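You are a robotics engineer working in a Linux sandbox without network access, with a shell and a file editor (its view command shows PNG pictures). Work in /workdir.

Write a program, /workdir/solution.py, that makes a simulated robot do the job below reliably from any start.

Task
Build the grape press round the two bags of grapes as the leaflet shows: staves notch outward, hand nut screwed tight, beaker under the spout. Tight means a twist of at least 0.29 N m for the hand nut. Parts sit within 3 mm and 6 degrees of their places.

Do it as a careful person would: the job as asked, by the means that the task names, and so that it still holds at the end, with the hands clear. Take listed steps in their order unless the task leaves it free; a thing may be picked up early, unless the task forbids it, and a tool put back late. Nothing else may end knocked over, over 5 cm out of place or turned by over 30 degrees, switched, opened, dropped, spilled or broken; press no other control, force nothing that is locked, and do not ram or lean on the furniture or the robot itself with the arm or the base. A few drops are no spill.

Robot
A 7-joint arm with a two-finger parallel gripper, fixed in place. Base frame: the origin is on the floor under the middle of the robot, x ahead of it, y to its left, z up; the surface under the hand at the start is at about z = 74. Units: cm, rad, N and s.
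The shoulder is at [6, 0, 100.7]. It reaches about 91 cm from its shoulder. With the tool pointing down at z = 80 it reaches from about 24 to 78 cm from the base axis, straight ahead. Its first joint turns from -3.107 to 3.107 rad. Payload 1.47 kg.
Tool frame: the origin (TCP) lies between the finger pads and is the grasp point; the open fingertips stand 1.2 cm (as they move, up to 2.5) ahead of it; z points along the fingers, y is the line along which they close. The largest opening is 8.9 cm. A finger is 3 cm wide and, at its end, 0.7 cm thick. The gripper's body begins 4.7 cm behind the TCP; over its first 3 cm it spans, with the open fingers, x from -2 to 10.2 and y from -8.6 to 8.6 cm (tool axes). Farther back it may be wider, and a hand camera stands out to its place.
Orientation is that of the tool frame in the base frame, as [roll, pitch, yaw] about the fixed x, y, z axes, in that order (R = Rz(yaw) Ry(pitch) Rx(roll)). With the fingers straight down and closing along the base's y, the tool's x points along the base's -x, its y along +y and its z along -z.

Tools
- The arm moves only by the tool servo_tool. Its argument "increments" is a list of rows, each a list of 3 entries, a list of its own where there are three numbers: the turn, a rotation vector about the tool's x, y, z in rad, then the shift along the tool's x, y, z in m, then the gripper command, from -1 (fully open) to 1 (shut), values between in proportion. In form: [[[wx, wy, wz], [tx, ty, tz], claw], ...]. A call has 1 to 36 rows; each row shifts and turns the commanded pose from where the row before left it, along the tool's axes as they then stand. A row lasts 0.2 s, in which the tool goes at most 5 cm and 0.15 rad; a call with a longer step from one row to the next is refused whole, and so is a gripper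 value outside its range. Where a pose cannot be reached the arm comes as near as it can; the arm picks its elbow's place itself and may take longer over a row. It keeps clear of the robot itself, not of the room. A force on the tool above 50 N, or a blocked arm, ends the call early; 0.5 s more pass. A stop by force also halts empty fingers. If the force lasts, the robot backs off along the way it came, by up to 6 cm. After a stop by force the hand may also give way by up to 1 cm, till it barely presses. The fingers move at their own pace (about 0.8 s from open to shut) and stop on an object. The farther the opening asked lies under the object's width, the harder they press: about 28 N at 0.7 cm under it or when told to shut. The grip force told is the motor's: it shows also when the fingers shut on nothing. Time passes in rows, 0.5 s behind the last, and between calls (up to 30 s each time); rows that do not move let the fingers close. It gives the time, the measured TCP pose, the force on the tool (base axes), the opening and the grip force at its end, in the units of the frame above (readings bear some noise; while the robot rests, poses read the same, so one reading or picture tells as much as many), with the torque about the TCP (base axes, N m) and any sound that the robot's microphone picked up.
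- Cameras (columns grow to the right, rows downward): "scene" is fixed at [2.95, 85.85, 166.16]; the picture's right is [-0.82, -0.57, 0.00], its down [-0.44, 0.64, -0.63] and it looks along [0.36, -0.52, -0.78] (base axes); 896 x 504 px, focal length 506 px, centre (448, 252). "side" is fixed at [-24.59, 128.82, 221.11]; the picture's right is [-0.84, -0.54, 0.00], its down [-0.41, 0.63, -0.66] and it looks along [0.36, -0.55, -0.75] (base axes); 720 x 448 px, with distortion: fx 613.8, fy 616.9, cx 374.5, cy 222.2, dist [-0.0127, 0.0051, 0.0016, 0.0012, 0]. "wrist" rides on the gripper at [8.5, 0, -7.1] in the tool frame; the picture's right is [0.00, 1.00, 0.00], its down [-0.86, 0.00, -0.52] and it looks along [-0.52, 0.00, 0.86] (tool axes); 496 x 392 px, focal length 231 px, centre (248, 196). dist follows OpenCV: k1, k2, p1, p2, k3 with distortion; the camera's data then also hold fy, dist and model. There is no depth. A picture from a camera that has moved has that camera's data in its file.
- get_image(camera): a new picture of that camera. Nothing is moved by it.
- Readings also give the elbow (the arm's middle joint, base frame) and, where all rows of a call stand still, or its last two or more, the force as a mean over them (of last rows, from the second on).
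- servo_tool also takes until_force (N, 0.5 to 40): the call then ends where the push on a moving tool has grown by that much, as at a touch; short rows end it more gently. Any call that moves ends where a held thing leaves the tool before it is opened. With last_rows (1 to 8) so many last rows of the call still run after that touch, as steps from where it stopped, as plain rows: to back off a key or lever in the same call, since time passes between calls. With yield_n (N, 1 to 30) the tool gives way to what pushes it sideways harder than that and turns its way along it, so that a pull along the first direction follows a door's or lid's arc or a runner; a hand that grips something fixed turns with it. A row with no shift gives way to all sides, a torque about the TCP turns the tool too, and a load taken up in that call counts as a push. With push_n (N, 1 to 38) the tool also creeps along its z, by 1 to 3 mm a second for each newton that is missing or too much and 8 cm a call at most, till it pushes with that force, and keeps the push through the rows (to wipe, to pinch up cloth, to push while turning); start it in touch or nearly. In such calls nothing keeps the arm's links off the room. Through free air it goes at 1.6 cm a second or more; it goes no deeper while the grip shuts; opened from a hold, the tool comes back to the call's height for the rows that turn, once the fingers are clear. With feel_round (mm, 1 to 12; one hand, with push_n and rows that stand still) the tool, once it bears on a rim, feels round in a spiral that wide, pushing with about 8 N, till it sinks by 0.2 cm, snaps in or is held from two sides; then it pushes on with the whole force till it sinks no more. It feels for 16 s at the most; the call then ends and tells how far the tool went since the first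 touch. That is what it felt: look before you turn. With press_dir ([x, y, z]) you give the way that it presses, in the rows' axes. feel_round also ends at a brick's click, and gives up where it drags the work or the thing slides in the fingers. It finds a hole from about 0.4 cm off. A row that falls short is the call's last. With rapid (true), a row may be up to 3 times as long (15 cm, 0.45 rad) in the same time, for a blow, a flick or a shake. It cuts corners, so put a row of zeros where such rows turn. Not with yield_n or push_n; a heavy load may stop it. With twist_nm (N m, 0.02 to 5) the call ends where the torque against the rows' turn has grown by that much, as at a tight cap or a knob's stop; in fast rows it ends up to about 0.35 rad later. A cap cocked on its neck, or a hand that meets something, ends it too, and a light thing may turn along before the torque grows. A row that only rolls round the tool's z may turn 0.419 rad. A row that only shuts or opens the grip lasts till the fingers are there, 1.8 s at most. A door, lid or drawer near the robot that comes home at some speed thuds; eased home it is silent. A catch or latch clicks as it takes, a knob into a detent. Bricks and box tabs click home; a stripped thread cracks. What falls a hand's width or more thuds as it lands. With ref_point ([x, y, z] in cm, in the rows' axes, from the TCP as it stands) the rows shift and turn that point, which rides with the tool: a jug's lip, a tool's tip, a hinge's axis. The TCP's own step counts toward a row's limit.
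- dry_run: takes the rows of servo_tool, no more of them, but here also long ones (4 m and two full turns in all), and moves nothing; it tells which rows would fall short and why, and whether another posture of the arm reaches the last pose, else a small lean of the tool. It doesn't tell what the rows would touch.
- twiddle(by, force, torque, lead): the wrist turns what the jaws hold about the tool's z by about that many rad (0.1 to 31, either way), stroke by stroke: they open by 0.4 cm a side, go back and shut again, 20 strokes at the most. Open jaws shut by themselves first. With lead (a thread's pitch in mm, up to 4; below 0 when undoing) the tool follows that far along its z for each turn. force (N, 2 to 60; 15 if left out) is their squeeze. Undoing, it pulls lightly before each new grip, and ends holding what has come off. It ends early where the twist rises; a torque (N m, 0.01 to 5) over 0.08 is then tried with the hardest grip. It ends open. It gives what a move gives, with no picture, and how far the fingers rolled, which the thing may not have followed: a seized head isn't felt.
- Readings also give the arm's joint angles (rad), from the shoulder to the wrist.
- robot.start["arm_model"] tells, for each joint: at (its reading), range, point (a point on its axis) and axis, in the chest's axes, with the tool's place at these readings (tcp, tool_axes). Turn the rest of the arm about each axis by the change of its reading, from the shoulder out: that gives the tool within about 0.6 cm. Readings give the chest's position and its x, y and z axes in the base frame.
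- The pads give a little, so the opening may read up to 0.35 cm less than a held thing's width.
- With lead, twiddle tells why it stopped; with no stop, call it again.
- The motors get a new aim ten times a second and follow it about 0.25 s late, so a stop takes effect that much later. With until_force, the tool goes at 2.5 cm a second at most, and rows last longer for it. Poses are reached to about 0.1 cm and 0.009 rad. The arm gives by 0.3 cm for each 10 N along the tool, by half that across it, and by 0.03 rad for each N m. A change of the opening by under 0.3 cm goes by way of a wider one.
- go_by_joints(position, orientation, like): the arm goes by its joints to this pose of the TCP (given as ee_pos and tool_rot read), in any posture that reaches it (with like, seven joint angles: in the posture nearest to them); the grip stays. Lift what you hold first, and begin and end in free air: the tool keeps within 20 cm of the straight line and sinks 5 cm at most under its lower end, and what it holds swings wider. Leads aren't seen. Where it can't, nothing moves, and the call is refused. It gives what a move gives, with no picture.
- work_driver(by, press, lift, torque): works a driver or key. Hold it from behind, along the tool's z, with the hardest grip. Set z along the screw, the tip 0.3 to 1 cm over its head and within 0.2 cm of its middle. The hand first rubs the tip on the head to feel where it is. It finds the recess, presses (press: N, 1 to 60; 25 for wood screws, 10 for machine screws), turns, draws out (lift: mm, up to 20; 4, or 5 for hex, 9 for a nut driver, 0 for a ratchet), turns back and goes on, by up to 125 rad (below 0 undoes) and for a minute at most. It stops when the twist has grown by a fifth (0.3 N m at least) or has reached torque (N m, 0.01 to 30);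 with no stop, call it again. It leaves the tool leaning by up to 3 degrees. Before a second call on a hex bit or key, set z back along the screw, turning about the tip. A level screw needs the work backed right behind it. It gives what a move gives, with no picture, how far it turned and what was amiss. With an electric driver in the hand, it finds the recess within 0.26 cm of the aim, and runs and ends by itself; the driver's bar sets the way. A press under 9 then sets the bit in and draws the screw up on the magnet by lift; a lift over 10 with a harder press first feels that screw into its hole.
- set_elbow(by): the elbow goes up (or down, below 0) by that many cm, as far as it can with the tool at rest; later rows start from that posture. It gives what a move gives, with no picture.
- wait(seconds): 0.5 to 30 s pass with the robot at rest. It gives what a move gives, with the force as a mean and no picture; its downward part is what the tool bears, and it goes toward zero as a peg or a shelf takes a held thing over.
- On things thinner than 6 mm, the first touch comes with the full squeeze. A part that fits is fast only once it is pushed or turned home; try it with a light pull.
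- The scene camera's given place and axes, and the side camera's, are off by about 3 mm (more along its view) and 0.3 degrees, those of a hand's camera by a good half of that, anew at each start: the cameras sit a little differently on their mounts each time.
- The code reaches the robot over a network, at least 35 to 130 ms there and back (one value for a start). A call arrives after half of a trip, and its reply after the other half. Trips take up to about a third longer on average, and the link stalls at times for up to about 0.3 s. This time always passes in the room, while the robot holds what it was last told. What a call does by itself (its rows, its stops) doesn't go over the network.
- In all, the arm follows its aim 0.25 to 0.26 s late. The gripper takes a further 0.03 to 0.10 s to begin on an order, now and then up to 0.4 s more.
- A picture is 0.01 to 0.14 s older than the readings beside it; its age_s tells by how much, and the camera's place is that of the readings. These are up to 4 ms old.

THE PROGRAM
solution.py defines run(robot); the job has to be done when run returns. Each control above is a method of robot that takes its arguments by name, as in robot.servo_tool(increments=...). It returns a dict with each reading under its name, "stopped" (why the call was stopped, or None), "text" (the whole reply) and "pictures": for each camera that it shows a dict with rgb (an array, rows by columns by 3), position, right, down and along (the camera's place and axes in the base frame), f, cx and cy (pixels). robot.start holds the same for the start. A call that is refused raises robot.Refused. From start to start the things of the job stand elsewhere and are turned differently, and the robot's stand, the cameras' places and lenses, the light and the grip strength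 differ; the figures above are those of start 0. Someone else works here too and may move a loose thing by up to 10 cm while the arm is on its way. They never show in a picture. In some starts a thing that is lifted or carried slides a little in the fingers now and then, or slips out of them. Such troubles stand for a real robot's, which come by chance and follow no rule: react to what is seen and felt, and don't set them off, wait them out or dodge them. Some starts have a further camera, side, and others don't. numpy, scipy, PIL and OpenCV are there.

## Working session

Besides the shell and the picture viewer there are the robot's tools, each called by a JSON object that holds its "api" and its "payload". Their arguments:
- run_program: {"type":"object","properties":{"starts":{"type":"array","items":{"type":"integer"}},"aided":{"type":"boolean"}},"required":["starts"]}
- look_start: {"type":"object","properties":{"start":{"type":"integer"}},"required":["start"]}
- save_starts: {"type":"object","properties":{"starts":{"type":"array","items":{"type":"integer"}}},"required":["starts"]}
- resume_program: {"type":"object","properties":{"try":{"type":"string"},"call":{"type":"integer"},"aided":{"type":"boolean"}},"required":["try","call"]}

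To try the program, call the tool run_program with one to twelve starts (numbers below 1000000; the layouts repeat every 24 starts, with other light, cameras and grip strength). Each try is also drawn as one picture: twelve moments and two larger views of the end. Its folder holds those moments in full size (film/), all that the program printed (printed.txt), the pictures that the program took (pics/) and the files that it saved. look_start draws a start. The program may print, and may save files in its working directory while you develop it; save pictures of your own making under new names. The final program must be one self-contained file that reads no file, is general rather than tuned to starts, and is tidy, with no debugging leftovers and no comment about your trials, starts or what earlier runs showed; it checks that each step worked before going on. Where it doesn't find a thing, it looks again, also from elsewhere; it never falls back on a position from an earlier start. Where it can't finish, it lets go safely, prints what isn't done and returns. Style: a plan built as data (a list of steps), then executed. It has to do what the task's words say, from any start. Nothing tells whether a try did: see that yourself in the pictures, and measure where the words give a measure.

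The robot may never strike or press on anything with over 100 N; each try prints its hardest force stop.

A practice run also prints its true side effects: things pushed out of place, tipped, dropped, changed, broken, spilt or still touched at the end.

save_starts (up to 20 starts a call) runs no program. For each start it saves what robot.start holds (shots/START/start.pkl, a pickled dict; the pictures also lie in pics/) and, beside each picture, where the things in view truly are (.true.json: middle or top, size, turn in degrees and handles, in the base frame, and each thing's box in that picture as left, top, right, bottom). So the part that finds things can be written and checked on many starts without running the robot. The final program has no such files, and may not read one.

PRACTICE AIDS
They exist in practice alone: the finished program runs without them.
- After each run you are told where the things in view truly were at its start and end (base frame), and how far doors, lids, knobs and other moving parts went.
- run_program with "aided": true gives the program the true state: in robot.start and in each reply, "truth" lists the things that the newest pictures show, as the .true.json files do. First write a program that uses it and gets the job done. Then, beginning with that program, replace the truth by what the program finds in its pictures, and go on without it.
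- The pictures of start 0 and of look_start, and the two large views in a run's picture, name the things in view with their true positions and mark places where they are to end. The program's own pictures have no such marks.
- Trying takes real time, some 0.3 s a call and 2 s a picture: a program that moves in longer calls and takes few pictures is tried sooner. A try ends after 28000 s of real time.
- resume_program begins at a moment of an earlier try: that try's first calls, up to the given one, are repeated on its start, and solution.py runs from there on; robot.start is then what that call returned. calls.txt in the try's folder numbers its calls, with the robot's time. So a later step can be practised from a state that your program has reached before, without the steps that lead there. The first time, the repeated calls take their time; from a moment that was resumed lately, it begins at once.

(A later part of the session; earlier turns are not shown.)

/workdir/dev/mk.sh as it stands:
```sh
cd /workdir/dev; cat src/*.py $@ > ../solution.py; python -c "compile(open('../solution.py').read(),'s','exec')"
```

View /workdir/v/c115.png

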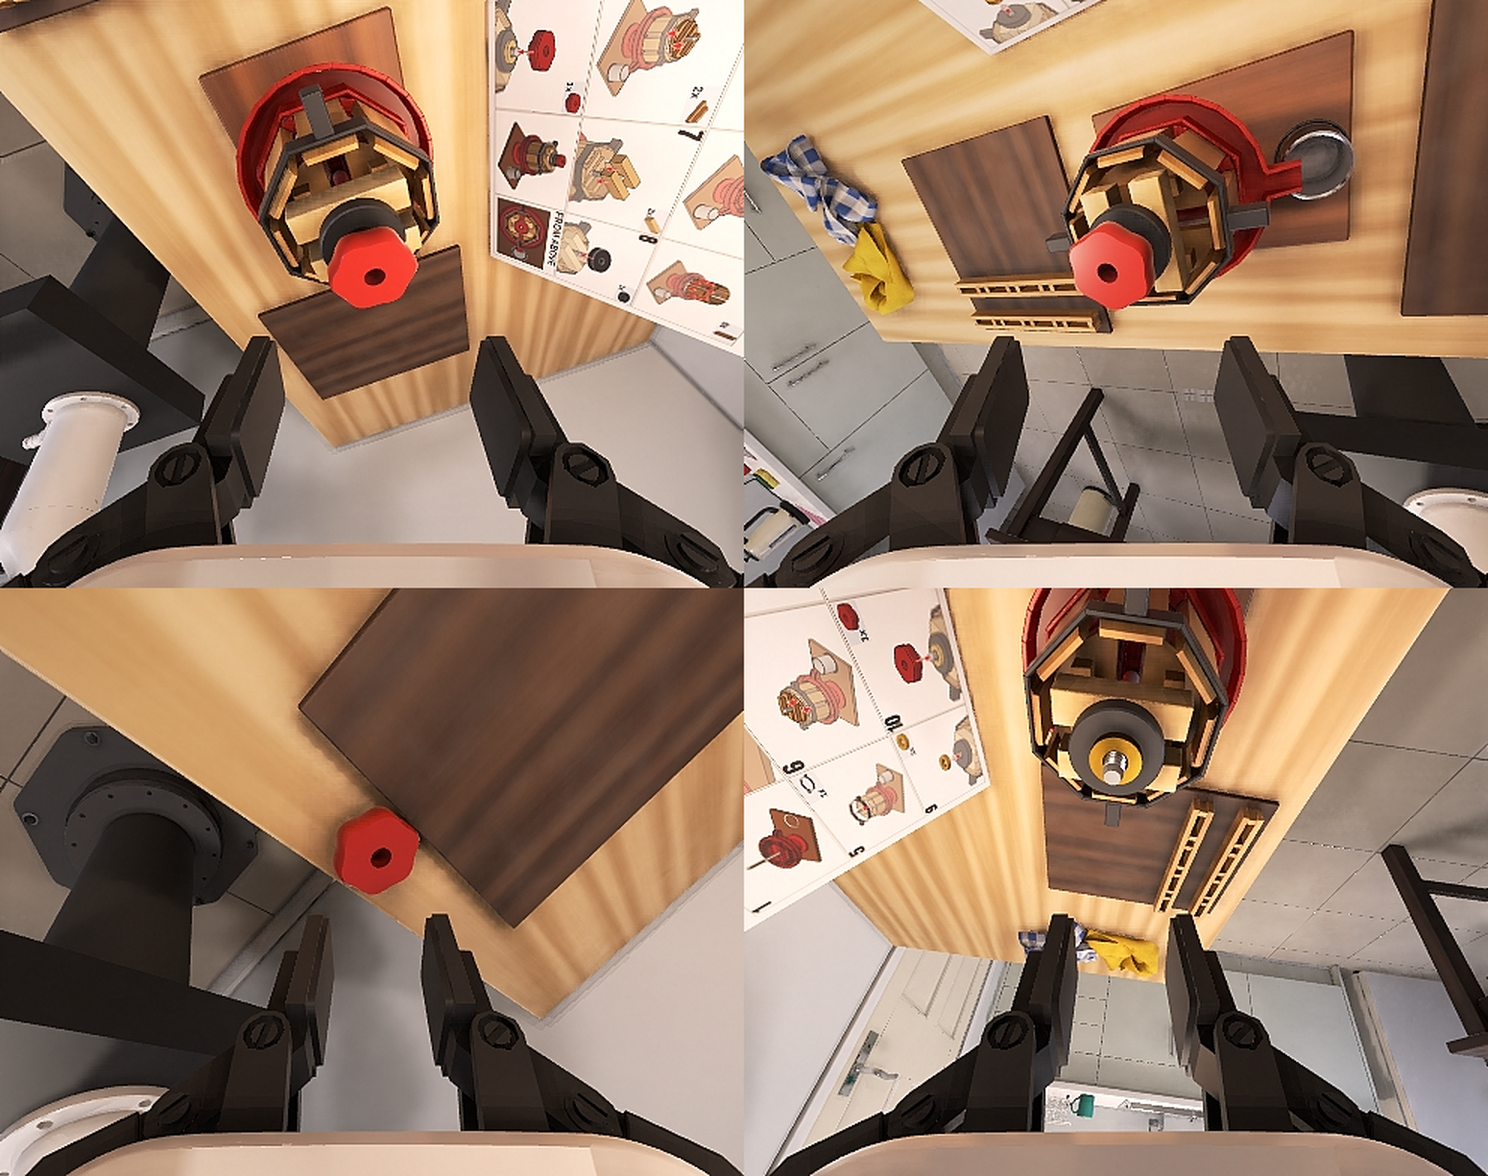

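```bash
kill 20558; cd /workdir/dev; sh mk.sh; cd ..; wc solution.py; grep -n -i "open(\|pickle\|truth\|debug\|trial\|start [0-9]\|earlier" solution.py; sed -n 1,420p solution.py
```

```text
  2105  12846 103759 solution.py
1425:def way_into_open(arm, scene, part):
1448:    random, others, way, drags = np.random.default_rng(), scene.bodies(part), way_into_open(arm, scene, part), {}
2027:        earlier = [other.part for other in self.plan[:self.plan.index(step) + 1]]
2028:        in_way = [other for other in scene.parts if other not in earlier and any(
"""Builds the grape press round the two bags of grapes, in the order of the leaflet.

Every part has a small solid model. Its pose is found by laying the model's edges over
pictures from the hand camera: before it is gripped, while it is held and after it is placed.
Units are cm, rad, N and s; a pose is a 4 x 4 matrix in the robot's base frame.
"""
from copy import copy
from dataclasses import dataclass
from functools import cache, cached_property
from itertools import islice, product, takewhile

import cv2
import numpy as np
from numpy import pi
from numpy.linalg import inv, norm
from scipy.sparse.csgraph import dijkstra
from scipy.spatial import ConvexHull, KDTree
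from scipy.spatial.transform import Rotation

# ---------------------------------------------------------------- poses and solids

SIGHTS = np.array([[np.cos(up) * np.cos(a), np.cos(up) * np.sin(a), np.sin(up)]
                   for up in np.radians(np.arange(-80, 81, 20))
                   for a in np.linspace(0, 2 * pi, round(4 + 14 * np.cos(up)), endpoint=False) + 0.1])


def shift(x=0.0, y=0.0, z=0.0):
    pose = np.eye(4)
    pose[:3, 3] = x, y, z
    return pose


def turn(x=0.0, y=0.0, z=0.0):
    """The pose of a rotation vector."""
    pose = np.eye(4)
    pose[:3, :3] = cv2.Rodrigues(np.array([x, y, z], float))[0]
    return pose


def rolled(height, x=0.0, y=0.0):
    """A turn about a level axis at some height."""
    return shift(z=height) @ turn(x, y) @ shift(z=-height)


def screw(six):
    """The pose of a shift (three numbers) and a rotation vector (three more)."""
    return shift(*six[:3]) @ turn(*six[3:])


def unscrew(pose):
    return np.r_[pose[:3, 3], Rotation.from_matrix(pose[:3, :3]).as_rotvec()]


def moved(pose, points):
    return np.asarray(points, float) @ pose[:3, :3].T + pose[:3, 3]


def unit(vectors):
    return vectors / np.maximum(norm(vectors, axis=-1, keepdims=True), 1e-9)


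def wrap(angle):
    return (angle + pi) % (2 * pi) - pi


def bearing(vector):
    return np.arctan2(vector[1], vector[0])


def apart(a, b):
    """The distance and the angle between two poses."""
    six = unscrew(inv(a) @ b)
    return norm(six[:3]), norm(six[3:])


def circle(radius, count=32, phase=0.0):
    angles = phase + np.arange(count) * 2 * pi / count
    return np.c_[radius * np.cos(angles), radius * np.sin(angles)]


def octagon(apothem):
    return circle(apothem / np.cos(pi / 8), 8, -pi / 8)


def rectangle(x0, x1, y0, y1):
    return np.array([[x0, y0], [x1, y0], [x1, y1], [x0, y1]], float)


def segment(radius, cut, count):
    """The part of a circle beyond the line y = cut."""
    first = np.arcsin(cut / radius)
    angles = np.linspace(first, pi - first, count + 1)
    return radius * np.c_[np.cos(angles), np.sin(angles)]


def level(outline, *heights):
    """The corners of an outline at each of some heights."""
    return np.vstack([np.c_[outline, np.full(len(outline), z)] for z in heights])


def box(x0, x1, y0, y1, z0, z1):
    return level(rectangle(x0, x1, y0, y1), z0, z1)


def faces_of(corners):
    """The planes of the convex hull, as outward normal and offset."""
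    planes = ConvexHull(corners).equations
    same = np.abs(planes[:, None] - planes).max(axis=2) < 1e-4
    return planes[~np.tril(same, -1).any(axis=1)]


def edges_of(corners):
    """The hull's edges, each as its two ends and the normals of its two faces."""
    planes = faces_of(corners)
    on = np.abs(corners @ planes[:, :3].T + planes[:, 3]) < 1e-4
    shared = np.triu(on.T.astype(int) @ on, 1)
    return [(*corners[on[:, i] & on[:, j]], planes[i, :3], planes[j, :3])
            for i, j in zip(*np.nonzero(shared == 2))]


def outline(points, normal=(0, 0, 1), closed=True):
    """Edges that lie in a face, such as the rim of a hole."""
    normal = np.array(normal, float)
    edges = [(a, b, normal, normal) for a, b in zip(points, np.roll(points, -1, axis=0))]
    return edges if closed else edges[:-1]


def along_edges(edges, step):
    """Cuts edges into short stretches. Gives their middles, spans and the normals beside them."""
    rows = []
    for a, b, left, right in edges:
        count = max(1, round(norm(b - a) / step))
        rows += [(a + (b - a) * (i + 0.5) / count, (b - a) / count, left, right) for i in range(count)]
    return np.reshape(rows, (-1, 4, 3)).swapaxes(0, 1)


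class Shape:
    """A union of convex solids, with sample points along the edges that a camera may see.

    The edges are those of `solids` and the `lines`; `bulk` only takes up room.
    A `rounded` shape shows nothing but its outline.
    """

    def __init__(self, solids=(), lines=(), bulk=(), step=0.4, rounded=False):
        self.solids = [*solids, *bulk]
        self.corners = np.vstack(self.solids)
        self.radius = norm(self.corners, axis=1).max()
        self.low, self.high = self.corners.min(axis=0), self.corners.max(axis=0)
        self.middle = (self.low + self.high) / 2
        planes = [faces_of(solid) for solid in self.solids]
        self.planes = np.vstack(planes).astype(np.float32)
        self.starts = np.cumsum([0] + [len(p) for p in planes[:-1]])
        edges = along_edges([edge for solid in solids for edge in edges_of(solid)], step)
        points, _, left, right = edges
        filled = [self.distance(points + 0.03 * way) < -1e-3 for way in (left - right, right - left, left + right)]
        seam = (filled[0] | filled[1]) & ~filled[2]
        self.points, self.spans, self.left, self.right = np.hstack([along_edges(lines, step), edges[:, ~seam]])
        bend = np.sum(self.left * self.right, axis=1)
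        self.sharp = ((bend < 0.6) & (not rounded)) | (bend > 0.99999)

    @cached_property
    def frame(self):
        """Points on all corners and edges: where two shapes meet, one's frame is in the other."""
        edges = [edge for solid in self.solids for edge in edges_of(solid)]
        return np.vstack([self.corners, along_edges(edges, 0.8)[0]])

    @cached_property
    def core(self):
        """Points spread evenly through the inside."""
        points = np.random.default_rng(0).uniform(self.low, self.high, (6000, 3))
        depth = -self.distance(points)
        return points[depth > min(0.25, 0.4 * np.median(depth[depth > 0]))]

    def over_planes(self, points):
        return np.float32(points) @ self.planes[:, :3].T + self.planes[:, 3]

    def distance(self, points):
        """About how far points lie outside the shape; below zero inside it."""
        return np.maximum.reduceat(self.over_planes(points), self.starts, axis=1).min(axis=1)

    def hides(self, points, eye, margin):
        """Which points the shape, grown by a margin, hides from the eye."""
        here, there = self.over_planes(points) - margin, self.over_planes(eye) - margin
        with np.errstate(divide="ignore", invalid="ignore"):
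            crossing = here / (here - there)
        enter = np.where(here > 0, np.where(there > 0, 2, crossing), 0)
        leave = np.where((here <= 0) & (there > 0), crossing, 1)
        return (np.maximum.reduceat(enter, self.starts, axis=1)
                < np.minimum.reduceat(leave, self.starts, axis=1)).any(axis=1)

    def seen_from(self, eye):
        """The numbers of the edge points that show from the eye."""
        sight = eye - self.points
        left, right = np.sum(sight * self.left, axis=1) > 0, np.sum(sight * self.right, axis=1) > 0
        chosen = np.flatnonzero((left != right) | (self.sharp & left))
        return chosen[~self.hides(self.points[chosen], eye, -0.02)]


@dataclass(eq=False)
class Body:
    shape: Shape
    pose: np.ndarray

    @property
    def middle(self):
        return moved(self.pose, self.shape.middle)

    @property
    def lowest(self):
        return (self.shape.corners @ self.pose[2, :3]).min() + self.pose[2, 3]

    def shifted(self, offset):
        return Body(self.shape, shift(*offset) @ self.pose)


def gap(body, others, enough=1.0):
    """The distance from a body to the nearest of the others, counted up to `enough`."""
    for other in others:
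        if norm(body.pose[:3, 3] - other.pose[:3, 3]) > body.shape.radius + other.shape.radius + enough:
            continue
        for a, b in ((body, other), (other, body)):
            points = moved(inv(b.pose) @ a.pose, a.shape.frame)
            reach = (b.shape.high - b.shape.low) / 2 + max(enough, 0)
            near = (np.abs(points - b.shape.middle) < reach).all(axis=1)
            if near.any():
                enough = min(enough, b.shape.distance(points[near]).min())
    return enough


# ---------------------------------------------------------------- models of the things

TABLE = 74.0
BOARD = 1.1
DOWN = np.diag([1.0, -1, -1, 1])


def drum(radius, *heights, count=32):
    return level(circle(radius, count), *heights)


def ring_shape(radius, hole, height):
    return Shape([drum(radius, 0, height)], outline(drum(hole, height, count=16))
                 + outline(drum(hole, 0, count=16), (0, 0, -1)))


def press_shape():
    """The base of the press. Its origin is on the table under the spindle, x toward the spout."""
    rims = [circle(radius, 24, pi / 24) for radius in (8.3, 7.93)]
    lines = outline(level(octagon(6.29), 9.2)) + outline(level(octagon(4.66), 9.16))
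    lines += outline(level(rectangle(-8.78, 14.39, -8.59, 8.59), BOARD))
    lines += outline(drum(0.48, 21.03, count=12))
    for rim in rims:
        lines += outline(level(rim, 8.82), closed=False)
    lines += outline(drum(2.93, BOARD + 0.42) + [11.3, 0, 0])
    strokes = [[[8.1, side * 1.11, 8.82], [10.3, side * 1.11, 7.74]] for side in (-1, 1)]
    bulk = [box(-8.8, 14.4, -8.6, 8.6, 0, BOARD), drum(4.6, 0, 1.8, count=12), drum(3.2, 0, 7, count=8),
            level(rims[0], 6.9, 7.3), box(-4.7, 4.7, -0.58, 0.58, 7, 8.75),
            np.vstack([drum(0.6, 7, 20.85, count=12), drum(0.48, 21.03, count=12)]),
            np.vstack([box(7.9, 8, -1.1, 1.1, 6.9, 8.8), box(10.3, 10.4, -1.1, 1.1, 6.9, 7.7)])]
    for k in range(8):
        spin = turn(z=k * pi / 4)
        strokes += [moved(spin, [[x, -1.6, z], [x, 1.6, z]]) for x, z in ((5.91, 9.2), (4.98, 9.16))]
        strokes += [moved(spin, [[5, y, 9.16], [5.8, y, 9.16]]) for y in (-1.73, 1.73)]
        bulk.append(moved(spin, level(np.vstack([octagon(6.29)[:2], octagon(4.68)[:2]]), 7, 9.16)))
        bulk.append(moved(spin, level(np.vstack([rims[0][:4], rims[1][:4:3]]), 7, 8.82)))
    for stroke in strokes:
        lines += outline(np.array(stroke), closed=False)
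    return Shape(lines=lines, bulk=bulk, step=0.5)


def rack_shape():
    """The rack on its board. Its origin is on the table amid the eight pockets."""
    rails, lines = [], outline(level(rectangle(-13, 13, -6.3, 23.6), BOARD))
    for y in (-3.1, 3.1):
        rails += [box(-12, 12, y + side * 0.56, y + side * 1.29, BOARD, 3.3) for side in (-1, 1)]
        for x, half in product((-6.2, 0, 6.2), (0.59, 1.29)):
            lines += outline(level(rectangle(x - half, x + half, y - 0.56, y + 0.56), 3.3))[1::2]
    return Shape(rails, lines, [box(-13, 13, -6.3, 23.6, 0, BOARD)], step=0.8)


def leaflet_shape():
    lean = turn(x=1.06)
    sheet = moved(lean, level(rectangle(-21, 21, 0.8, 30.6), 0))
    return Shape(lines=outline(sheet, lean[:3, 2]), bulk=[np.vstack([sheet, sheet * [1, 1, 0]])], step=1)


def bag_shape():
    plan = segment(4.48, 0.67, 10) - [0, 2.575]
    return Shape([np.vstack([level(0.9 * plan - [0, 0.03], 0, 5.8), level(plan, 0.43, 5.37)])], rounded=True)


def stave_shape():
    """A stave, upright, with its notch toward -y."""
    tenon = np.vstack([box(-1.7, 1.7, -0.15, 0.45, 7.2, 8.75), level(rectangle(-1.7, 1.7, 0.11, 0.45), 9.2)])
    seams = [edge for side in (-1, 1)
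             for edge in outline(level([(side * 1.7, -0.15), (side * 1.7, 0.45)], 7.2), (side, 0, 0), False)]
    return Shape([box(-1.7, 1.7, -0.45, 0.45, 0, 7.2), tenon], seams, step=0.25)


def hoop_shape():
    wall = level(np.vstack([octagon(6)[:2], octagon(5.72)[:2]]), 0, 1.6)
    walls = [moved(turn(z=k * pi / 4), wall) for k in range(8)]
    lines = [edge for solid in walls for edge in edges_of(solid) if norm(edge[1] - edge[0]) > 3]
    return Shape([box(side * 6, side * 8.4, -0.56, 0.56, 0, 1.6) for side in (-1, 1)], lines, walls)


def nut_shape():
    lobes = np.vstack([tip + circle(0.9, 18, bearing(tip) - pi / 6)[:4] for tip in circle(1.75, 6)])
    knob = np.vstack([level(0.95 * lobes, 1.0, 2.6), level(lobes, 1.25, 2.35)])
    return Shape([knob, drum(1.3, 0, 1.0, count=20)], outline(drum(0.64, 2.6, count=16))
                 + outline(drum(0.64, 0, count=16), (0, 0, -1)))


def fingertip(opening):
    """How far the fingertips stand ahead of the TCP."""
    return np.sqrt(5.5 ** 2 - (opening / 2 - 0.9) ** 2) - 2.99


@cache
def hand_shape(opening):
    """The gripper with its camera and the wrist, in the tool frame."""
    pad, tip = opening / 2, fingertip(opening)
    finger = [box(-1.5, 1.5, pad, pad + 0.7, tip - 2.2, tip),
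              box(-1.6, 1.6, pad, pad + 1.15, tip - 4, tip - 2.1),
              np.vstack([box(-1.6, 1.6, pad + 0.4, pad + 1.7, tip - 5.1, tip - 4),
                         box(-1.6, 1.6, 1.3, 2.7, -8, -7)]),
              level([(pad + 1.2, tip - 4.1), (pad + 3, tip - 5.3), (5.3 + 0.8 * pad, tip - 6.3 - 0.4 * pad),
                     (5.2 + 0.8 * pad, tip - 6.8 - 0.4 * pad), (4.5, -9.5)], -0.8, 0.8)[:, [2, 0, 1]]]
    body = [box(-2, 2, -5.2, 5.2, -7.7, -4.7),
            np.vstack([level(rectangle(-2, 2, -5.2, 5.2), -7.7), box(-3.8, 3.8, -4.6, 4.6, -15, -11)]),
            box(-6, -3, -2.2, 2.2, -13.6, -9), drum(5, -30, -15, count=8),
            box(7.2, 11.2, -2.2, 2.2, -10.3, -6.2),
            np.vstack([box(3, 4, -0.6, 0.6, -13.8, -12), box(8, 9, -0.6, 0.6, -10, -8.3)])]
    return Shape(bulk=finger + [solid * [1, -1, 1] for solid in finger] + body)


PRESS, RACK, LEAFLET = press_shape(), rack_shape(), leaflet_shape()
TRAY = Shape([box(-13, 13, -15, 15, 0, BOARD)], step=1)
BALL = Shape(bulk=[np.vstack([drum(6.5, -2.7, 2.7, count=8), drum(2.7, -6.5, 6.5, count=8)])])
FUNNEL = Shape(bulk=[np.vstack([drum(3.6, 0.4, count=12), drum(8.5, 6, 20, count=12)])])

# The bench that the press is fixed to, in the press's frame: its front edge, its free end and the walls.
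BENCH_FRONT, BENCH_END, SIDE_WALL, BACK_WALL = -23.0, -50.0, 67.0, 54.0


# ---------------------------------------------------------------- the kinds of parts

@dataclass
class Pinch:
    """Two opposite faces for the pads. The frame lies between them; they span its x and z.

    The fingers may come from its `sides`, counted in quarter turns from its z to its x, to some `depths`.
    """
    frame: np.ndarray
    width: float
    length: float
    height: float
    cost: float = 0.0
    sides: tuple = (0, 1, 2, 3)
    depths: tuple = (1.2, 1.8, 2.5, 3.2)


@dataclass(eq=False)
class Kind:
    """A kind of part. It looks the same after 1 / `folds` of a turn and, if `flips`, upside down.

    `hue` gives the middle and the spread of its colour, `downs` the ways it may lie once fallen
    and `alike` the moves after which it looks nearly the same.
    """
    name: str
    shape: Shape
    hue: tuple
    pinches: list
    folds: int = 1
    flips: bool = False
    downs: tuple = ()
    alike: tuple = ()

    @cached_property
    def twins(self):
        sides = [np.eye(4), rolled(self.shape.middle[2], y=pi)][:1 + self.flips]
        return np.array([side @ turn(z=2 * pi * k / self.folds) for side in sides for k in range(self.folds)])

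    def nearest_twin(self, pose, goal):
        """The same pose, told in the way that is nearest to a goal."""
        twins = pose @ self.twins
        pose = twins[np.einsum("nij,ij->n", twins[:, :3, :3], goal[:3, :3]).argmax()]
        if self.folds > 2:
            pose = pose @ turn(z=bearing(goal[:3, 0] @ pose[:3, :3]))
        return pose

    def resting(self, down):
        """The pose in which a direction of the part points down and it lies on the origin."""
        pose = np.eye(4)
        pose[:3, :3] = Rotation.align_vectors([[0, 0, -1]], [unit(np.array(down, float))])[0].as_matrix()
        return shift(*-moved(pose, self.shape.middle)[:2], -Body(self.shape, pose).lowest) @ pose

    @cached_property
    def rests(self):
        return [self.resting(down) for down in ((0, 0, -1), *self.downs)]

    @cached_property
    def tipped(self):
        """The ways to rest, level or leaning a little to some side."""
        tips = [np.eye(4)] + [turn(*axis, 0) for axis in circle(0.35, 6)]
        return [self.resting(-(tip @ rest)[2, :3]) for rest in self.rests for tip in tips]

    @cached_property
    def tilts(self):
        """Poses on the ground with, all in all, every direction of the part downward."""
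        downs = [(0, 0, -1)]
        for sight in SIGHTS:
            if np.max(self.twins[:, :3, :3] @ sight @ np.transpose(downs)) < 0.97:
                downs.append(sight)
        return [self.resting(down) for down in downs]

    @cached_property
    def slants(self):
        """The tilts, with the part's middle at the origin."""
        return [shift(*-moved(pose, self.shape.middle)) @ pose for pose in self.tilts]
```

```bash
cd /workdir; sed -n 1500,1830p solution.py
```

```text
    """Poses that lead the hand and its load to a goal by the joints, no higher than need be."""
    others = scene.bodies()

    def survey(joints):
        pose = arm.forward(joints[None])[0][0]
        bodies = laden(arm, pose, load)
        room = min(scene.clearance(body, others, 2) for body in bodies + arm.links(joints))
        return pose, room, min(body.lowest for body in bodies)

    def clear(stops, care):
        ends, rooms, heights = zip(*map(survey, stops[[0, -1]]))
        for a, b in zip(stops, stops[1:]):
            for joints in np.linspace(a, b, int(np.abs(b - a) @ [25, 25, 15, 20, 12, 12, 4]) + 3)[1:]:
                pose, room, height = survey(joints)
                gone, ahead = (care * np.dot(apart(pose, end), [0.2, 1.6]) - 0.2 for end in ends)
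                if room < min(1.8 * care, gone + min(rooms[0], 0), ahead) or height < min(CRUISE, *heights) - 0.6:
                    return False
        return True

    for care, height in product((1, 0.35), CRUISE + np.array([0, 4, 8, 12, 15, 19, 24, 30])):
        poses = raised(arm, arm.pose, load, height) + raised(arm, goal, load, height) + [goal]
        joints, easy = arm.solve(poses)
        if easy.all() and clear(np.vstack([arm.joints, joints]), care):
            return poses
    return None


def viewpoints(arm, mount, target, distance, side, slant):
    """Tool poses that show a target from about that side and slant, the best first."""
    wish = np.array([-np.sin(slant) * np.cos(side), -np.sin(slant) * np.sin(side), -np.cos(slant)])
    outward = bearing(target - arm.shoulder)
    poses, costs = [], []
    for roll, lean, swing, ahead, far in product(np.arange(16) * pi / 8, (-0.25, 0, 0.25, 0.5, 0.75),
                                                 (-0.3, 0, 0.3), (0.45, 0.2), (1, 1.3)):
        pose = turn(z=outward) @ turn(swing, -lean, 0) @ turn(z=roll) @ DOWN
        sight = pose[:3, :3] @ [-np.sin(ahead), 0, np.cos(ahead)]
        poses.append(shift(*(target - sight * distance * far - pose[:3, :3] @ mount[:3, 3])) @ pose)
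        costs.append(3 * norm(sight - wish) + 0.6 * np.hypot(lean, swing) + 2 * far)
    joints, easy = arm.solve(poses)
    order = np.argsort(costs + 0.05 * np.abs(joints - arm.joints).max(axis=1))
    return np.array(poses)[order[easy[order]]]


# ---------------------------------------------------------------- the plan

@dataclass(eq=False)
class Step:
    """Bring a part of a kind to a place on the press, along a way of offsets that ends there.

    With a `twist` it is then screwed down till it takes that torque. With `slack` it is let go that much early.
    """
    title: str
    kind: Kind
    place: np.ndarray
    way: tuple
    twist: float = 0.0
    slack: float = 0.0
    seat: Seat = None
    part: Part = None
    attempts: int = 0


def spun(angle, way):
    return tuple(moved(turn(z=angle), way))


FLOOR = 7.2
PLAN = [
    Step("beaker under the spout", BEAKER, shift(11.35, 0, BOARD), ((2.6, 0, 8), (2.6, 0, 0.75), (0, 0, 0.75))),
    *(Step(f"bag {k + 1}", BAG, turn(z=k * pi) @ shift(0, 2.63, FLOOR),
           spun(k * pi, ((0, 1.5, 6), (0, 1, 2.8), (0, 0, 2.6)))) for k in range(2)),
    *(Step(f"stave {k + 1}", STAVE, turn(z=k * pi / 4) @ shift(0, -5.45, FLOOR),
           ((0, 0, 9.5), (0, 0, 1.5)), slack=1.0) for k in range(8)),
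    Step("hoop", HOOP, shift(z=FLOOR + 7.2), ((0, 0, 8), (0, 0, 2.6))),
    *(Step(f"half plate {k + 1}", PLATE, turn(z=k * pi) @ shift(0, 2.6, FLOOR + 5.8),
           spun(k * pi, ((0, 1.5, 6), (0, 0.05, 4.5), (0, 0, 3.9)))) for k in range(2)),
    *(Step(f"block {k + 1}", BLOCK, turn(z=k * pi) @ shift(1.82, 0, FLOOR + 8.4) @ ENDWISE,
           spun(k * pi, ((1, 0, 4.5), (0, 0, 3), (0, 0, 1.3)))) for k in range(2)),
    Step("disc", DISC, shift(z=FLOOR + 10.6), ((0, 0, 5.5), (0, 0, 3.7))),
    Step("washer", WASHER, shift(z=FLOOR + 11.8), ((0, 0, 4.3), (0, 0, 2.5))),
    Step("hand nut", NUT, shift(z=FLOOR + 12.3), ((0, 0, 3.8), (0, 0, 2.75)), twist=0.42),
]

# ---------------------------------------------------------------- carrying the plan out

PITCH_MM = 1.75
# How a part may slide and swivel between the pads, and points on a pad.
SLIDES = np.array([shift(z=z) @ turn(y=a) for z, a in product(np.arange(0, 2.7, 0.1), np.arange(-0.81, 0.82, 0.03))])
PAD = np.array(list(product(np.linspace(-1.4, 1.4, 5), [0], (-0.2, -1))))
# The offsets that are tried in turn while a part catches at a rim.
ASIDE = [(0, 0), (0, 0), (0.08, 0), (-0.08, 0), (0, 0.08), (0, -0.08), (0.18, 0), (-0.18, 0), (0.1, 0.12),
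         (-0.1, -0.12), (0.32, 0), (-0.32, 0)]
# In the press's frame: the middle of the area where each fixture is sought, and the points of the bench
# that are looked at, each with the side to look from.
FIXTURES = {RACK: (-28, -11), TRAY: (32, -3), LEAFLET: (0, 22)}
SURVEY = [(-32, -3, -0.8), (-32, -3, 0.8), (10, 0, 1.6), (38, 0, 2.3), (38, 0, -2.3), (10, 0, -1.6)]
# A fit or a search that comes up empty is a setback like any other.
SETBACKS = (Trouble, ValueError, IndexError)


class Worker:
    """Looks, grips and places.

    `load` holds the part in the fingers, with its pose in the tool frame; `trail` the poses that
    lead the hand out of a tight place; `lost` the kinds and last places of the missing parts.
    """

    def __init__(self, robot, plan):
        self.robot, self.arm, self.plan = robot, Arm(robot), plan
        self.mount = inv(self.arm.pose) @ camera_pose(robot.start["pictures"]["wrist"])
        self.scene, self.load, self.width, self.trail = None, [], 0, []
        self.lost, self.searched, self.swing = [], True, 0

    # ---- looking

    def snap(self):
        picture = self.robot.get_image(camera="wrist")["pictures"]["wrist"]
        return View(picture, self.arm.pose @ self.mount, self.arm.hand())

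    def look(self, target, distance, side, slant=0.4):
        """Takes a picture of a point from a free place that has it in sight."""
        for pose in viewpoints(self.arm, self.mount, target, distance, side, slant)[:150]:
            hand = self.arm.hand(pose)
            if self.scene is None:
                poses = [pose] if hand.lowest > TABLE + 24 else None
            elif hand.lowest > CRUISE and self.scene.clearance(hand, self.scene.bodies(), 3) > 2.5:
                poses = route(self.arm, self.scene, pose, self.load)
            else:
                poses = None
            if poses:
                self.follow(poses)
                return self.snap()
        if distance < 40:
            return self.look(target, distance + 10, side, slant / 2)
        raise self.hemmed_in()

    def sight_press(self):
        """A picture of the press's bowl, sought where the fixed camera sees red and then all around."""
        self.arm.glide(shift(z=max(0, TABLE + 34 - self.arm.pose[2, 3])) @ self.arm.pose)
        picture = self.robot.start["pictures"]["scene"]
        place, area = red_patch(View(picture, camera_pose(picture)))
        around = [np.r_[circle(55, 1, side)[0], TABLE + 12] for side in (0, 0.6, -0.6, 1.2, -1.2)]
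        for target in [place, *around] if area else around:
            view = self.look(target, 32, bearing(target - self.arm.shoulder) + 1.6)
            place, area = red_patch(view)
            if area > 60 and norm(place - target) > 10:
                view = self.look(place, 32, bearing(place - self.arm.shoulder) + 1.6)
            if area > 60:
                return view
        raise Trouble("the press is not to be seen")

    def find_press(self):
        """Finds the press, and with it how the hand camera sits."""
        view = self.sight_press()
        place = red_patch(view)[0]
        side = bearing(place - self.arm.shoulder) + self.swing
        poses = scatter(lattice(place, 3, 0.75), [np.eye(4)], np.arange(48) * pi / 24)
        views = [view] + [self.look(place + [0, 0, 1.5], 27, side + a) for a in (2.6, 0.6, -0.8, -2.4)]
        poses = [fit(PRESS, pose, views, leeway=STANDING)
                 for pose in search(PRESS, poses, views, 8, stray=(0.3, 0.3, 0, 0, 0, 0.05))]
        pose = max((pose @ turn(z=k * pi / 4) for pose in poses for k in range(8)),
                   key=lambda pose: support(PRESS, pose, views))
        for _ in range(3):
            pose = calibrate(PRESS, pose, views)
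            shown = [support(PRESS, pose, [each]) for each in views]
            if min(shown) > max(0.4, 0.78 * max(shown)):
                break
        else:
            self.swing += 0.4
            raise Trouble("the press does not show clearly")
        self.mount = inv(view.hand.pose) @ view.pose
        self.scene = Scene(pose)
        self.scene.find_fixture(LEAFLET, FIXTURES[LEAFLET], views)
        return views

    def survey(self):
        """Pictures of the whole bench, each time from other sides."""
        press, side = self.scene.press, bearing(self.scene.press[:, 0]) + self.swing
        self.swing += 1.0
        return [self.look(moved(press, [x, y, 1]), 37, side + swing) for x, y, swing in SURVEY]

    def take_stock(self):
        """Finds the press, what stands around it, and all parts."""
        views = self.find_press()
        for reach in (15, 22, 30):
            views += self.survey()
            for shape, side in FIXTURES.items():
                self.scene.find_fixture(shape, side, views, reach)
            if all(shape in self.scene.fixtures for shape in FIXTURES):
                break
        else:
            self.scene = None
            raise Trouble("the rack, the tray or the leaflet is not to be seen")
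        scene = self.scene
        for step in self.plan:
            step.seat = Seat(step.kind, scene.press @ step.place, step.way @ scene.press[:3, :3].T, step.slack)
            scene.seats.append(step.seat)
        scene.find_staves(views)
        self.lost = [(step.kind, None) for step in self.plan]
        for stave in scene.parts:
            self.lost.remove((stave.kind, None))
        self.spot_lost(views)

    def spot_lost(self, views, place=None):
        """Seeks the missing parts in some pictures, all over the bench or around a place."""
        spots = self.scene.spots()
        perches = spots[:0]
        if place is not None:
            off = norm((spots - place)[:, :2], axis=1)
            spots, perches = spots[off < 24], self.scene.perches(spots[off < 15])
        for part in self.scene.find_parts([kind for kind, _ in self.lost], spots, perches, views):
            _, last_place = self.lost.pop([kind for kind, _ in self.lost].index(part.kind))
            part.doubted = last_place is not None
        self.searched = not self.lost

    def search_around(self, place, count):
        """Seeks the missing parts around a place, in so many pictures from all sides."""
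        self.swing += 0.5
        height = 9 if norm((place - self.scene.press[:3, 3])[:2]) < 12 else 4
        views = [self.look(np.r_[place[:2], TABLE + height], 29, self.swing + k * 2 * pi / count, 0.85 - 0.45 * (k % 2))
                 for k in range(count)]
        for part in self.review(views):
            if not self.scene.seat_near(part):
                self.lose(part, part.middle)
        self.spot_lost(views, place)

    def find_lost(self):
        """Seeks the missing parts where they were last seen, then all over the bench, then at the press."""
        for place in [place for _, place in self.lost if place is not None]:
            if self.lost:
                self.search_around(place, 6)
        if self.lost:
            self.spot_lost(self.survey())
        if self.lost:
            self.search_around(self.scene.press[:3, 3], 8)
        self.searched = True

    def lose(self, part, place):
        self.scene.parts.remove(part)
        self.lost.append((part.kind, place))
        self.searched = False

    def review(self, views):
        """Marks and gives the parts that seem to have moved."""
        stirred = [part for part in self.scene.parts if self.scene.stirred(part, views)]
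        for part in stirred:
            part.doubted = True
        return stirred

    def inspect(self, part):
        """Looks at a part from two sides and notes where it is now."""
        scene = self.scene
        sides = bearing(part.middle - self.arm.shoulder) + np.arange(12) * pi / 6
        square_on = bearing(part.pose[:3, np.abs(part.pose[2, :3]).argmin()])
        awkward = 2 * np.cos(2 * (sides - sides[0])) + 4 * (part.kind is STAVE) * np.cos(4 * (sides - square_on))
        for slant in (0.62, 1.0):
            eyes = part.middle + 21 * np.c_[circle(np.sin(slant), 12, sides[0]), np.full(12, np.cos(slant))]
            merit = np.array([len(scene.in_sight(part, eye)) for eye in eyes]) - awkward
            if np.sort(merit)[-3] > 12 or part.lowest > TABLE + FLOOR - 1:
                break
        pairs = merit + merit[:, None] - 30 * np.maximum(np.cos(sides - sides[:, None]), -0.3)
        views = [self.look(part.middle, 21, sides[k], slant) for k in divmod(pairs.argmax(), 12)]
        if scene.examine(part, views) < min(0.32 + 0.1 * part.misses, 0.52):
            scene.phantoms.append(part)
            self.lose(part, part.middle)
            raise Trouble(f"the {part.kind.name} is not where it was")
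        self.review(views)
        part.doubted = False
        return views

    # ---- moving

    def expect(self, stopped):
        """Raises trouble if the load is gone or a move was stopped."""
        if self.load and self.arm.opening < max(self.width - 1, 0.3 * self.width):
            place = (self.arm.before + self.arm.pose)[:3, 3] / 2
            self.lose(self.let_go(), place)
            raise Trouble("the part slipped out of the fingers")
        if stopped:
            raise Trouble(stopped.split(";")[0])

    def hemmed_in(self):
        """The trouble of finding no way. The hand is to rise a little before the next try."""
        self.trail = [shift(z=np.clip(TABLE + 24 - self.arm.hand().lowest, 0, 3)) @ self.arm.aim]
        return Trouble("there is no free way")

    def follow(self, poses):
        for pose in poses:
            self.expect(self.arm.jump(pose))

    def travel(self, pose):
        poses = route(self.arm, self.scene, pose, self.load)
        if not poses:
            raise self.hemmed_in()
        self.follow(poses)

    def creep(self, pose, force=6):
        self.expect(self.arm.glide(pose, 0.5, until_force=force))

    def enter(self, pose):
        """Creeps into a tight place and keeps the way back in mind."""
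        self.trail.append(self.arm.aim)
        self.creep(pose)

    def withdraw(self):
        while self.trail:
            self.creep(self.trail[-1], 14)
            self.trail.pop()

    def recover(self):
        """Gets the hand clear and empty. A part that catches on the way out is left where it is."""
        try:
            self.withdraw()
        except Trouble:
            if self.load:
                self.let_go()
            elif self.trail:
                self.trail.pop()
            raise
        if self.load:
            part = self.load[0]
            self.see_held(part)
            aside = elsewhere(self.arm, self.scene, part, None, self.width)
            if not aside:
                raise Trouble(f"there is no place to put the {part.kind.name} down")
            self.put(part, aside[0].seat, wary=False)

    # ---- handling

    def seize(self, part, start, grip, views):
        """Takes a last look at a part and grips it. Gives its pose in the tool frame."""
```

```bash
cd /workdir; sed -n 1830,2105p solution.py
```

```text
        """Takes a last look at a part and grips it. Gives its pose in the tool frame."""
        arm, scene = self.arm, self.scene
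        tool, pose, opening = start.hold(grip)
        in_part, self.width = inv(pose) @ tool, start.widths[grip]
        scene.shunned.append(tool)
        arm.grip(opening)
        self.travel(tool @ shift(z=-4.5))
        view, others = self.snap(), scene.bodies(part)
        pose, _ = scene.settle(part.kind, pose, views + [view], others, (2, 1.5))
        part.misses += 1
        if len(scene.in_sight(part, view.eye)) > 12 and scene.trust(part.kind, pose, [view], others) < 0.17:
            raise Trouble(f"the {part.kind.name} has moved")
        part.doubted = True
        self.enter(pose @ in_part)
        arm.grip(0)
        if not max(self.width - 0.5, 0.1) < arm.opening < self.width + 0.35:
            arm.grip(opening)
            raise Trouble(f"the fingers missed the {part.kind.name}")
        off = unscrew(shift(z=-1.5) @ inv(arm.pose) @ arm.aim @ shift(z=1.5))
        return shift(z=1.5) @ screw(off * [1, 0, 1, 0, 1, 0]) @ shift(z=-1.5) @ inv(in_part)

    def pick(self, part, start, grip, views):
        """Grips a part and lifts it."""
        arm, scene = self.arm, self.scene
        part.gripped = self.seize(part, start, grip, views)
        if part.kind is NUT and scene.on_spindle(part):
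            self.loosen()
        scene.parts.remove(part)
        self.load, part.pose, part.tight, part.misses = [part], part.gripped, False, 0
        self.trail = [shift(*offset) @ arm.aim for offset in start.seat.way]
        self.withdraw()
        scene.shunned.pop()
        self.follow(inland(arm, scene, self.load))
        for above in raised(arm, arm.aim, self.load, CRUISE):
            self.travel(above)
        self.see_held(part)

    def see_held(self, part):
        """Notes how a part sits in the fingers, where it may have slid or turned. Gives how sure that is."""
        view, others, tool = self.snap(), self.scene.bodies(), self.arm.pose
        pads = tool @ shift(z=1.5) @ turn(y=np.arctan2(-tool[2, 0], -tool[2, 2]))
        known = [tool @ part.pose, tool @ part.gripped]
        poses = np.vstack([pads @ SLIDES @ inv(pads) @ pose for pose in known])
        touched = moved(tool @ shift(z=fingertip(self.arm.opening)), PAD)
        poses = poses[[part.shape.distance(moved(inv(pose), touched)).min() < 0.1 for pose in poses]]
        scores, shifts = likeness(part.shape, poses, [view], 3), norm((poses - known[0]) * [5, 5, 5, 1], axis=(1, 2))
        poses = [*known, *leaders(part.shape, poses, scores, 7, 0.5),
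                 *leaders(part.shape, poses, scores * (shifts < 1.5), 3, 0.3)]
        poses = [fit(part.shape, pose, [view], (5, 3, 2, 1.5), others, (0.07, 0.02, 0.1, 0.01, 0.03, 0.01), pads)
                 for pose in poses]
        scores = np.array([support(part.shape, pose, [view], others) for pose in poses])
        scores[2:] *= [gap(Body(part.shape, pose), others) > -0.3 for pose in poses[2:]]
        changes = np.array([min(np.dot(apart(pose, old), [1, 5]) for old in known) for pose in poses])
        best = np.argmin(np.where(scores >= 0.72 * scores.max(), changes - 3 * scores, np.inf))
        part.pose = inv(tool) @ poses[best]
        return scores[best]

    def carry(self, part, seat, wary):
        """Brings a held part to the start of a seat's way. Gives the twin of the seat that its grip allows."""
        for _ in range(4):
            holds = Holds(self.arm, self.scene, part, seat, False, self.width)
            if shared_grip(holds, holds) is None:
                break
            tool, pose, _ = holds.hold(0)
            self.travel(shift(*seat.way[0]) @ tool)
            sure = self.see_held(part) > 0.3
            if np.dot(apart(tool @ part.pose, pose), [1, 5]) < 0.3 if sure else not wary:
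                return pose
        raise Trouble(f"the {part.kind.name} sits askew in the fingers")

    def lower(self, part, goal, seat):
        """Lowers a held part the last bit into a seat. While it catches at the rim, it tries a little aside."""
        arm, height = self.arm, seat.way[-1, 2]
        across = unit(arm.pose[:3, 1] * [1, 1, 0])
        for x, y in ASIDE:
            self.see_held(part)
            tool = shift(*(x * np.cross(across, [0, 0, 1]) + y * across)) @ goal @ inv(part.pose)
            if apart(tool, arm.aim)[1] > 0.2:
                break
            self.creep(shift(z=height - 0.1) @ tool, 10)
            self.trail.append(arm.aim)
            arm.glide(shift(z=-0.15 if seat.slack else -0.8) @ tool, 0.15, until_force=12 if seat.slack else 8)
            self.expect(None)
            if moved(arm.pose @ part.pose - goal, part.shape.middle)[2] < max(0.3, height - 1.5, seat.slack / 2):
                return
            self.creep(self.trail.pop(), 15)
        raise Trouble(f"the {part.kind.name} does not go in")

    def tighten(self, twist):
        """Screws the nut between the fingers down, if the hand is in line with the spindle. Tells if it is tight."""
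        if self.arm.pose[2, 2] > -0.997 or norm((self.arm.pose - self.scene.press)[:2, 3]) > 0.3:
            return False
        for _ in range(5):
            stopped = self.arm.twiddle(by=20, lead=PITCH_MM, torque=twist)
            if stopped:
                return "torque asked" in stopped
        return False

    def loosen(self):
        """Screws the nut between the fingers off the spindle."""
        for _ in range(4):
            self.arm.twiddle(by=-20, lead=-PITCH_MM, force=40, torque=0.8)
            if self.arm.opening < self.width + 0.2:
                return
        self.arm.grip(self.width + 1.2)
        raise Trouble("the hand nut does not come off")

    def screw_down(self, nut, start, twist, views):
        """Grips the nut where it sits on the spindle and tightens it."""
        self.seize(nut, start, shared_grip(start, start), views)
        nut.tight = self.tighten(twist)
        self.arm.grip(self.width + 1.2)
        self.withdraw()

    def put(self, part, seat, twist=0.0, wary=True):
        """Sets a held part down in a seat, lets go and comes out again: backward, if a finger is under it."""
        goal = self.carry(part, seat, wary)
        self.scene.shunned.append(goal @ inv(part.pose))
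        for offset in seat.way[1:]:
            self.enter(shift(*offset) @ goal @ inv(part.pose))
        self.lower(part, goal, seat)
        self.scene.shunned.pop()
        part.tight = twist > 0 and self.tighten(twist)
        self.let_go()
        self.trail = [shift(*offset) @ self.arm.aim for offset in seat.way_out]
        if abs(self.arm.aim[2, 1]) > 0.3:
            self.trail = [self.arm.aim @ shift(z=-4.5)]
        self.withdraw()

    def drag(self, part):
        """Sets the shut fingertips on a part that cannot be gripped, and slides it into the open."""
        arm = self.arm
        tool, way = dragging(arm, self.scene, part)
        arm.grip(0)
        self.travel(shift(z=0.6) @ tool @ shift(z=-4.5))
        self.enter(shift(z=0.6) @ tool)
        self.lose(part, part.middle + way[-1] / 2)
        arm.glide(shift(z=-0.5) @ tool, 0.15, until_force=4)
        for step in np.diff(way, axis=0):
            if arm.glide(shift(*step) @ arm.aim, 0.3, push_n=7, press_dir=(-tool[2, :3]).tolist(), until_force=15):
                break
        self.trail = [shift(z=0.8) @ arm.pose @ shift(z=-back) for back in (4.5, 0)]
        self.withdraw()

    def let_go(self):
        """Eases the squeeze, so that the fingers do not spring wide, and opens them a little."""
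        part, opening = self.load.pop(), self.arm.opening
        part.pose, part.doubted = self.arm.pose @ part.pose, True
        self.scene.parts.append(part)
        self.arm.grip(opening - 0.25)
        self.arm.grip(max(self.width, opening) + 0.3)
        return part

    # ---- steps

    def in_place(self, step):
        """Whether a step's part was last seen at its place."""
        if not self.scene or step.part not in self.scene.parts or (step.twist and not step.part.tight):
            return False
        pose = step.kind.nearest_twin(step.part.pose, step.seat.pose)
        return norm(step.part.middle - step.seat.middle) < 0.25 and apart(pose, step.seat.pose)[1] < 0.09

    def done(self, step):
        return self.in_place(step) and not step.part.doubted

    def loose_parts(self):
        placed = [step.part for step in self.plan if self.in_place(step)]
        return [part for part in self.scene.parts if part not in placed]

    def holds(self, part, ignored=()):
        """The grips on a part where it is. From a seat it leaves by that seat's way."""
        seat = self.scene.seat_near(part)
        way = seat.way if seat else escape(self.scene, part, self.scene.bodies(part, *self.loose_parts()))
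        return Holds(self.arm, self.scene, part, Seat(part.kind, part.pose, way), ignored=ignored)

    def clear_away(self, parts):
        """Moves the first of some parts that can be gripped to a free place, or else drags one."""
        if not parts:
            raise Trouble("the hand has no room")
        for part in parts:
            views = self.inspect(part)
            start = self.holds(part)
            aside = shared_grip(start, start) is not None and elsewhere(self.arm, self.scene, part, start)
            if aside:
                self.pick(part, start, aside[1], views)
                return self.put(part, aside[0].seat, wary=False)
        return self.drag(parts[0])

    def neighbours(self, body, part, reach):
        """The other loose parts within reach of a body, the nearest first."""
        gaps = {other: gap(body, [other], reach) for other in self.loose_parts() if other is not part}
        return sorted((other for other in gaps if gaps[other] < reach), key=gaps.get)

    def bring(self, step, views):
        """Brings a step's part to its place or nearer to that: onto a stopover, or by making room for it."""
        arm, scene, part = self.arm, self.scene, step.part
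        end = Holds(arm, scene, part, step.seat, False)
        earlier = [other.part for other in self.plan[:self.plan.index(step) + 1]]
        in_way = [other for other in scene.parts if other not in earlier and any(
            gap(step.seat.shifted(offset), [other]) < 0.15 for offset in waypoints(step.seat.way))]
        if in_way:
            return self.clear_away(sorted(in_way, key=lambda other: -other.lowest))
        if shared_grip(end, end) is None:
            return self.clear_away(self.neighbours(step.seat, part, 8))
        start = self.holds(part)
        if shared_grip(start, start) is None:
            near = self.neighbours(part, part, 8)
            start = self.holds(part, near)
            return self.drag(part) if shared_grip(start, start) is None else self.clear_away(near)
        if step.twist and scene.on_spindle(part) and part.pose[2, 2] > 0.95 and not part.tight:
            return self.screw_down(part, start, step.twist, views)
        there, grip = end, shared_grip(start, end)
        if grip is None:
            there, grip = (stopover(arm, scene, part, start, end)
                           or elsewhere(arm, scene, part, start, righting=True) or (None, None))
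        if grip is None:
            near = self.neighbours(part, part, 15)
            return self.clear_away(near) if near and step.attempts % 2 else self.drag(part)
        self.pick(part, start, grip, views)
        self.put(part, there.seat, step.twist if there is end else 0.0)

    def choose(self, step):
        """The part for a step: the nearest loose one of its kind."""
        loose = [part for part in self.loose_parts() if part.kind is step.kind]
        if not loose:
            self.searched, step.attempts = False, step.attempts + 5
            raise Trouble(f"no {step.kind.name} is to be seen")
        return min(loose, key=lambda part: norm(part.middle - step.seat.middle))

    def attempt(self, step):
        """Looks at a step's part and, unless it is in place, works on it."""
        if self.scene is None:
            self.take_stock()
        self.recover()
        if self.lost and not self.searched:
            self.find_lost()
        for part in self.loose_parts():
            if part.doubted and part is not step.part:
                self.inspect(part)
        if step.part not in self.scene.parts:
            step.part = self.choose(step)
        views = self.inspect(step.part)
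        if not self.in_place(step):
            self.bring(step, views)

    def build(self):
        """Works at the first step that is not done, till none is left or one keeps failing."""
        while step := next((step for step in self.plan if not self.done(step)), None):
            step.attempts += 1
            if step.attempts > 22:
                return
            try:
                self.attempt(step)
            except SETBACKS as trouble:
                print(f"{step.title}: {trouble}")

    def leave(self):
        """Lets go of whatever is still held and lifts the hand clear."""
        for _ in range(4):
            try:
                self.recover()
                break
            except SETBACKS as trouble:
                print(f"leaving: {trouble}")
        if self.load:
            self.arm.glide(shift(z=TABLE - self.arm.aim[2, 3]) @ self.arm.aim, 0.5, until_force=4)
            self.let_go()
        self.arm.glide(shift(z=max(0, TABLE + 30 - self.arm.aim[2, 3])) @ self.arm.aim, until_force=15)


def run(robot):
    worker = Worker(robot, [copy(step) for step in PLAN])
    worker.build()
    worker.leave()
    undone = [step.title for step in worker.plan if not worker.done(step)]
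    print("Not done: " + ", ".join(undone) if undone else "The press is built and the hand nut is tight.")
```

```bash
cd /workdir; cp solution.py dev/final_candidate.py; md5sum solution.py; python -c "import ast;ast.parse(open('solution.py').read())"; ps -o pid,cmd -u agent
```

```text
4c7a6a0b03c3a256b57edeebdc91a1bc  solution.py
  PID CMD
  444 bash /dev/fd/3
22342 bash /dev/fd/3
22343 bash /dev/fd/3
22348 ps -o pid,cmd -u agent
```

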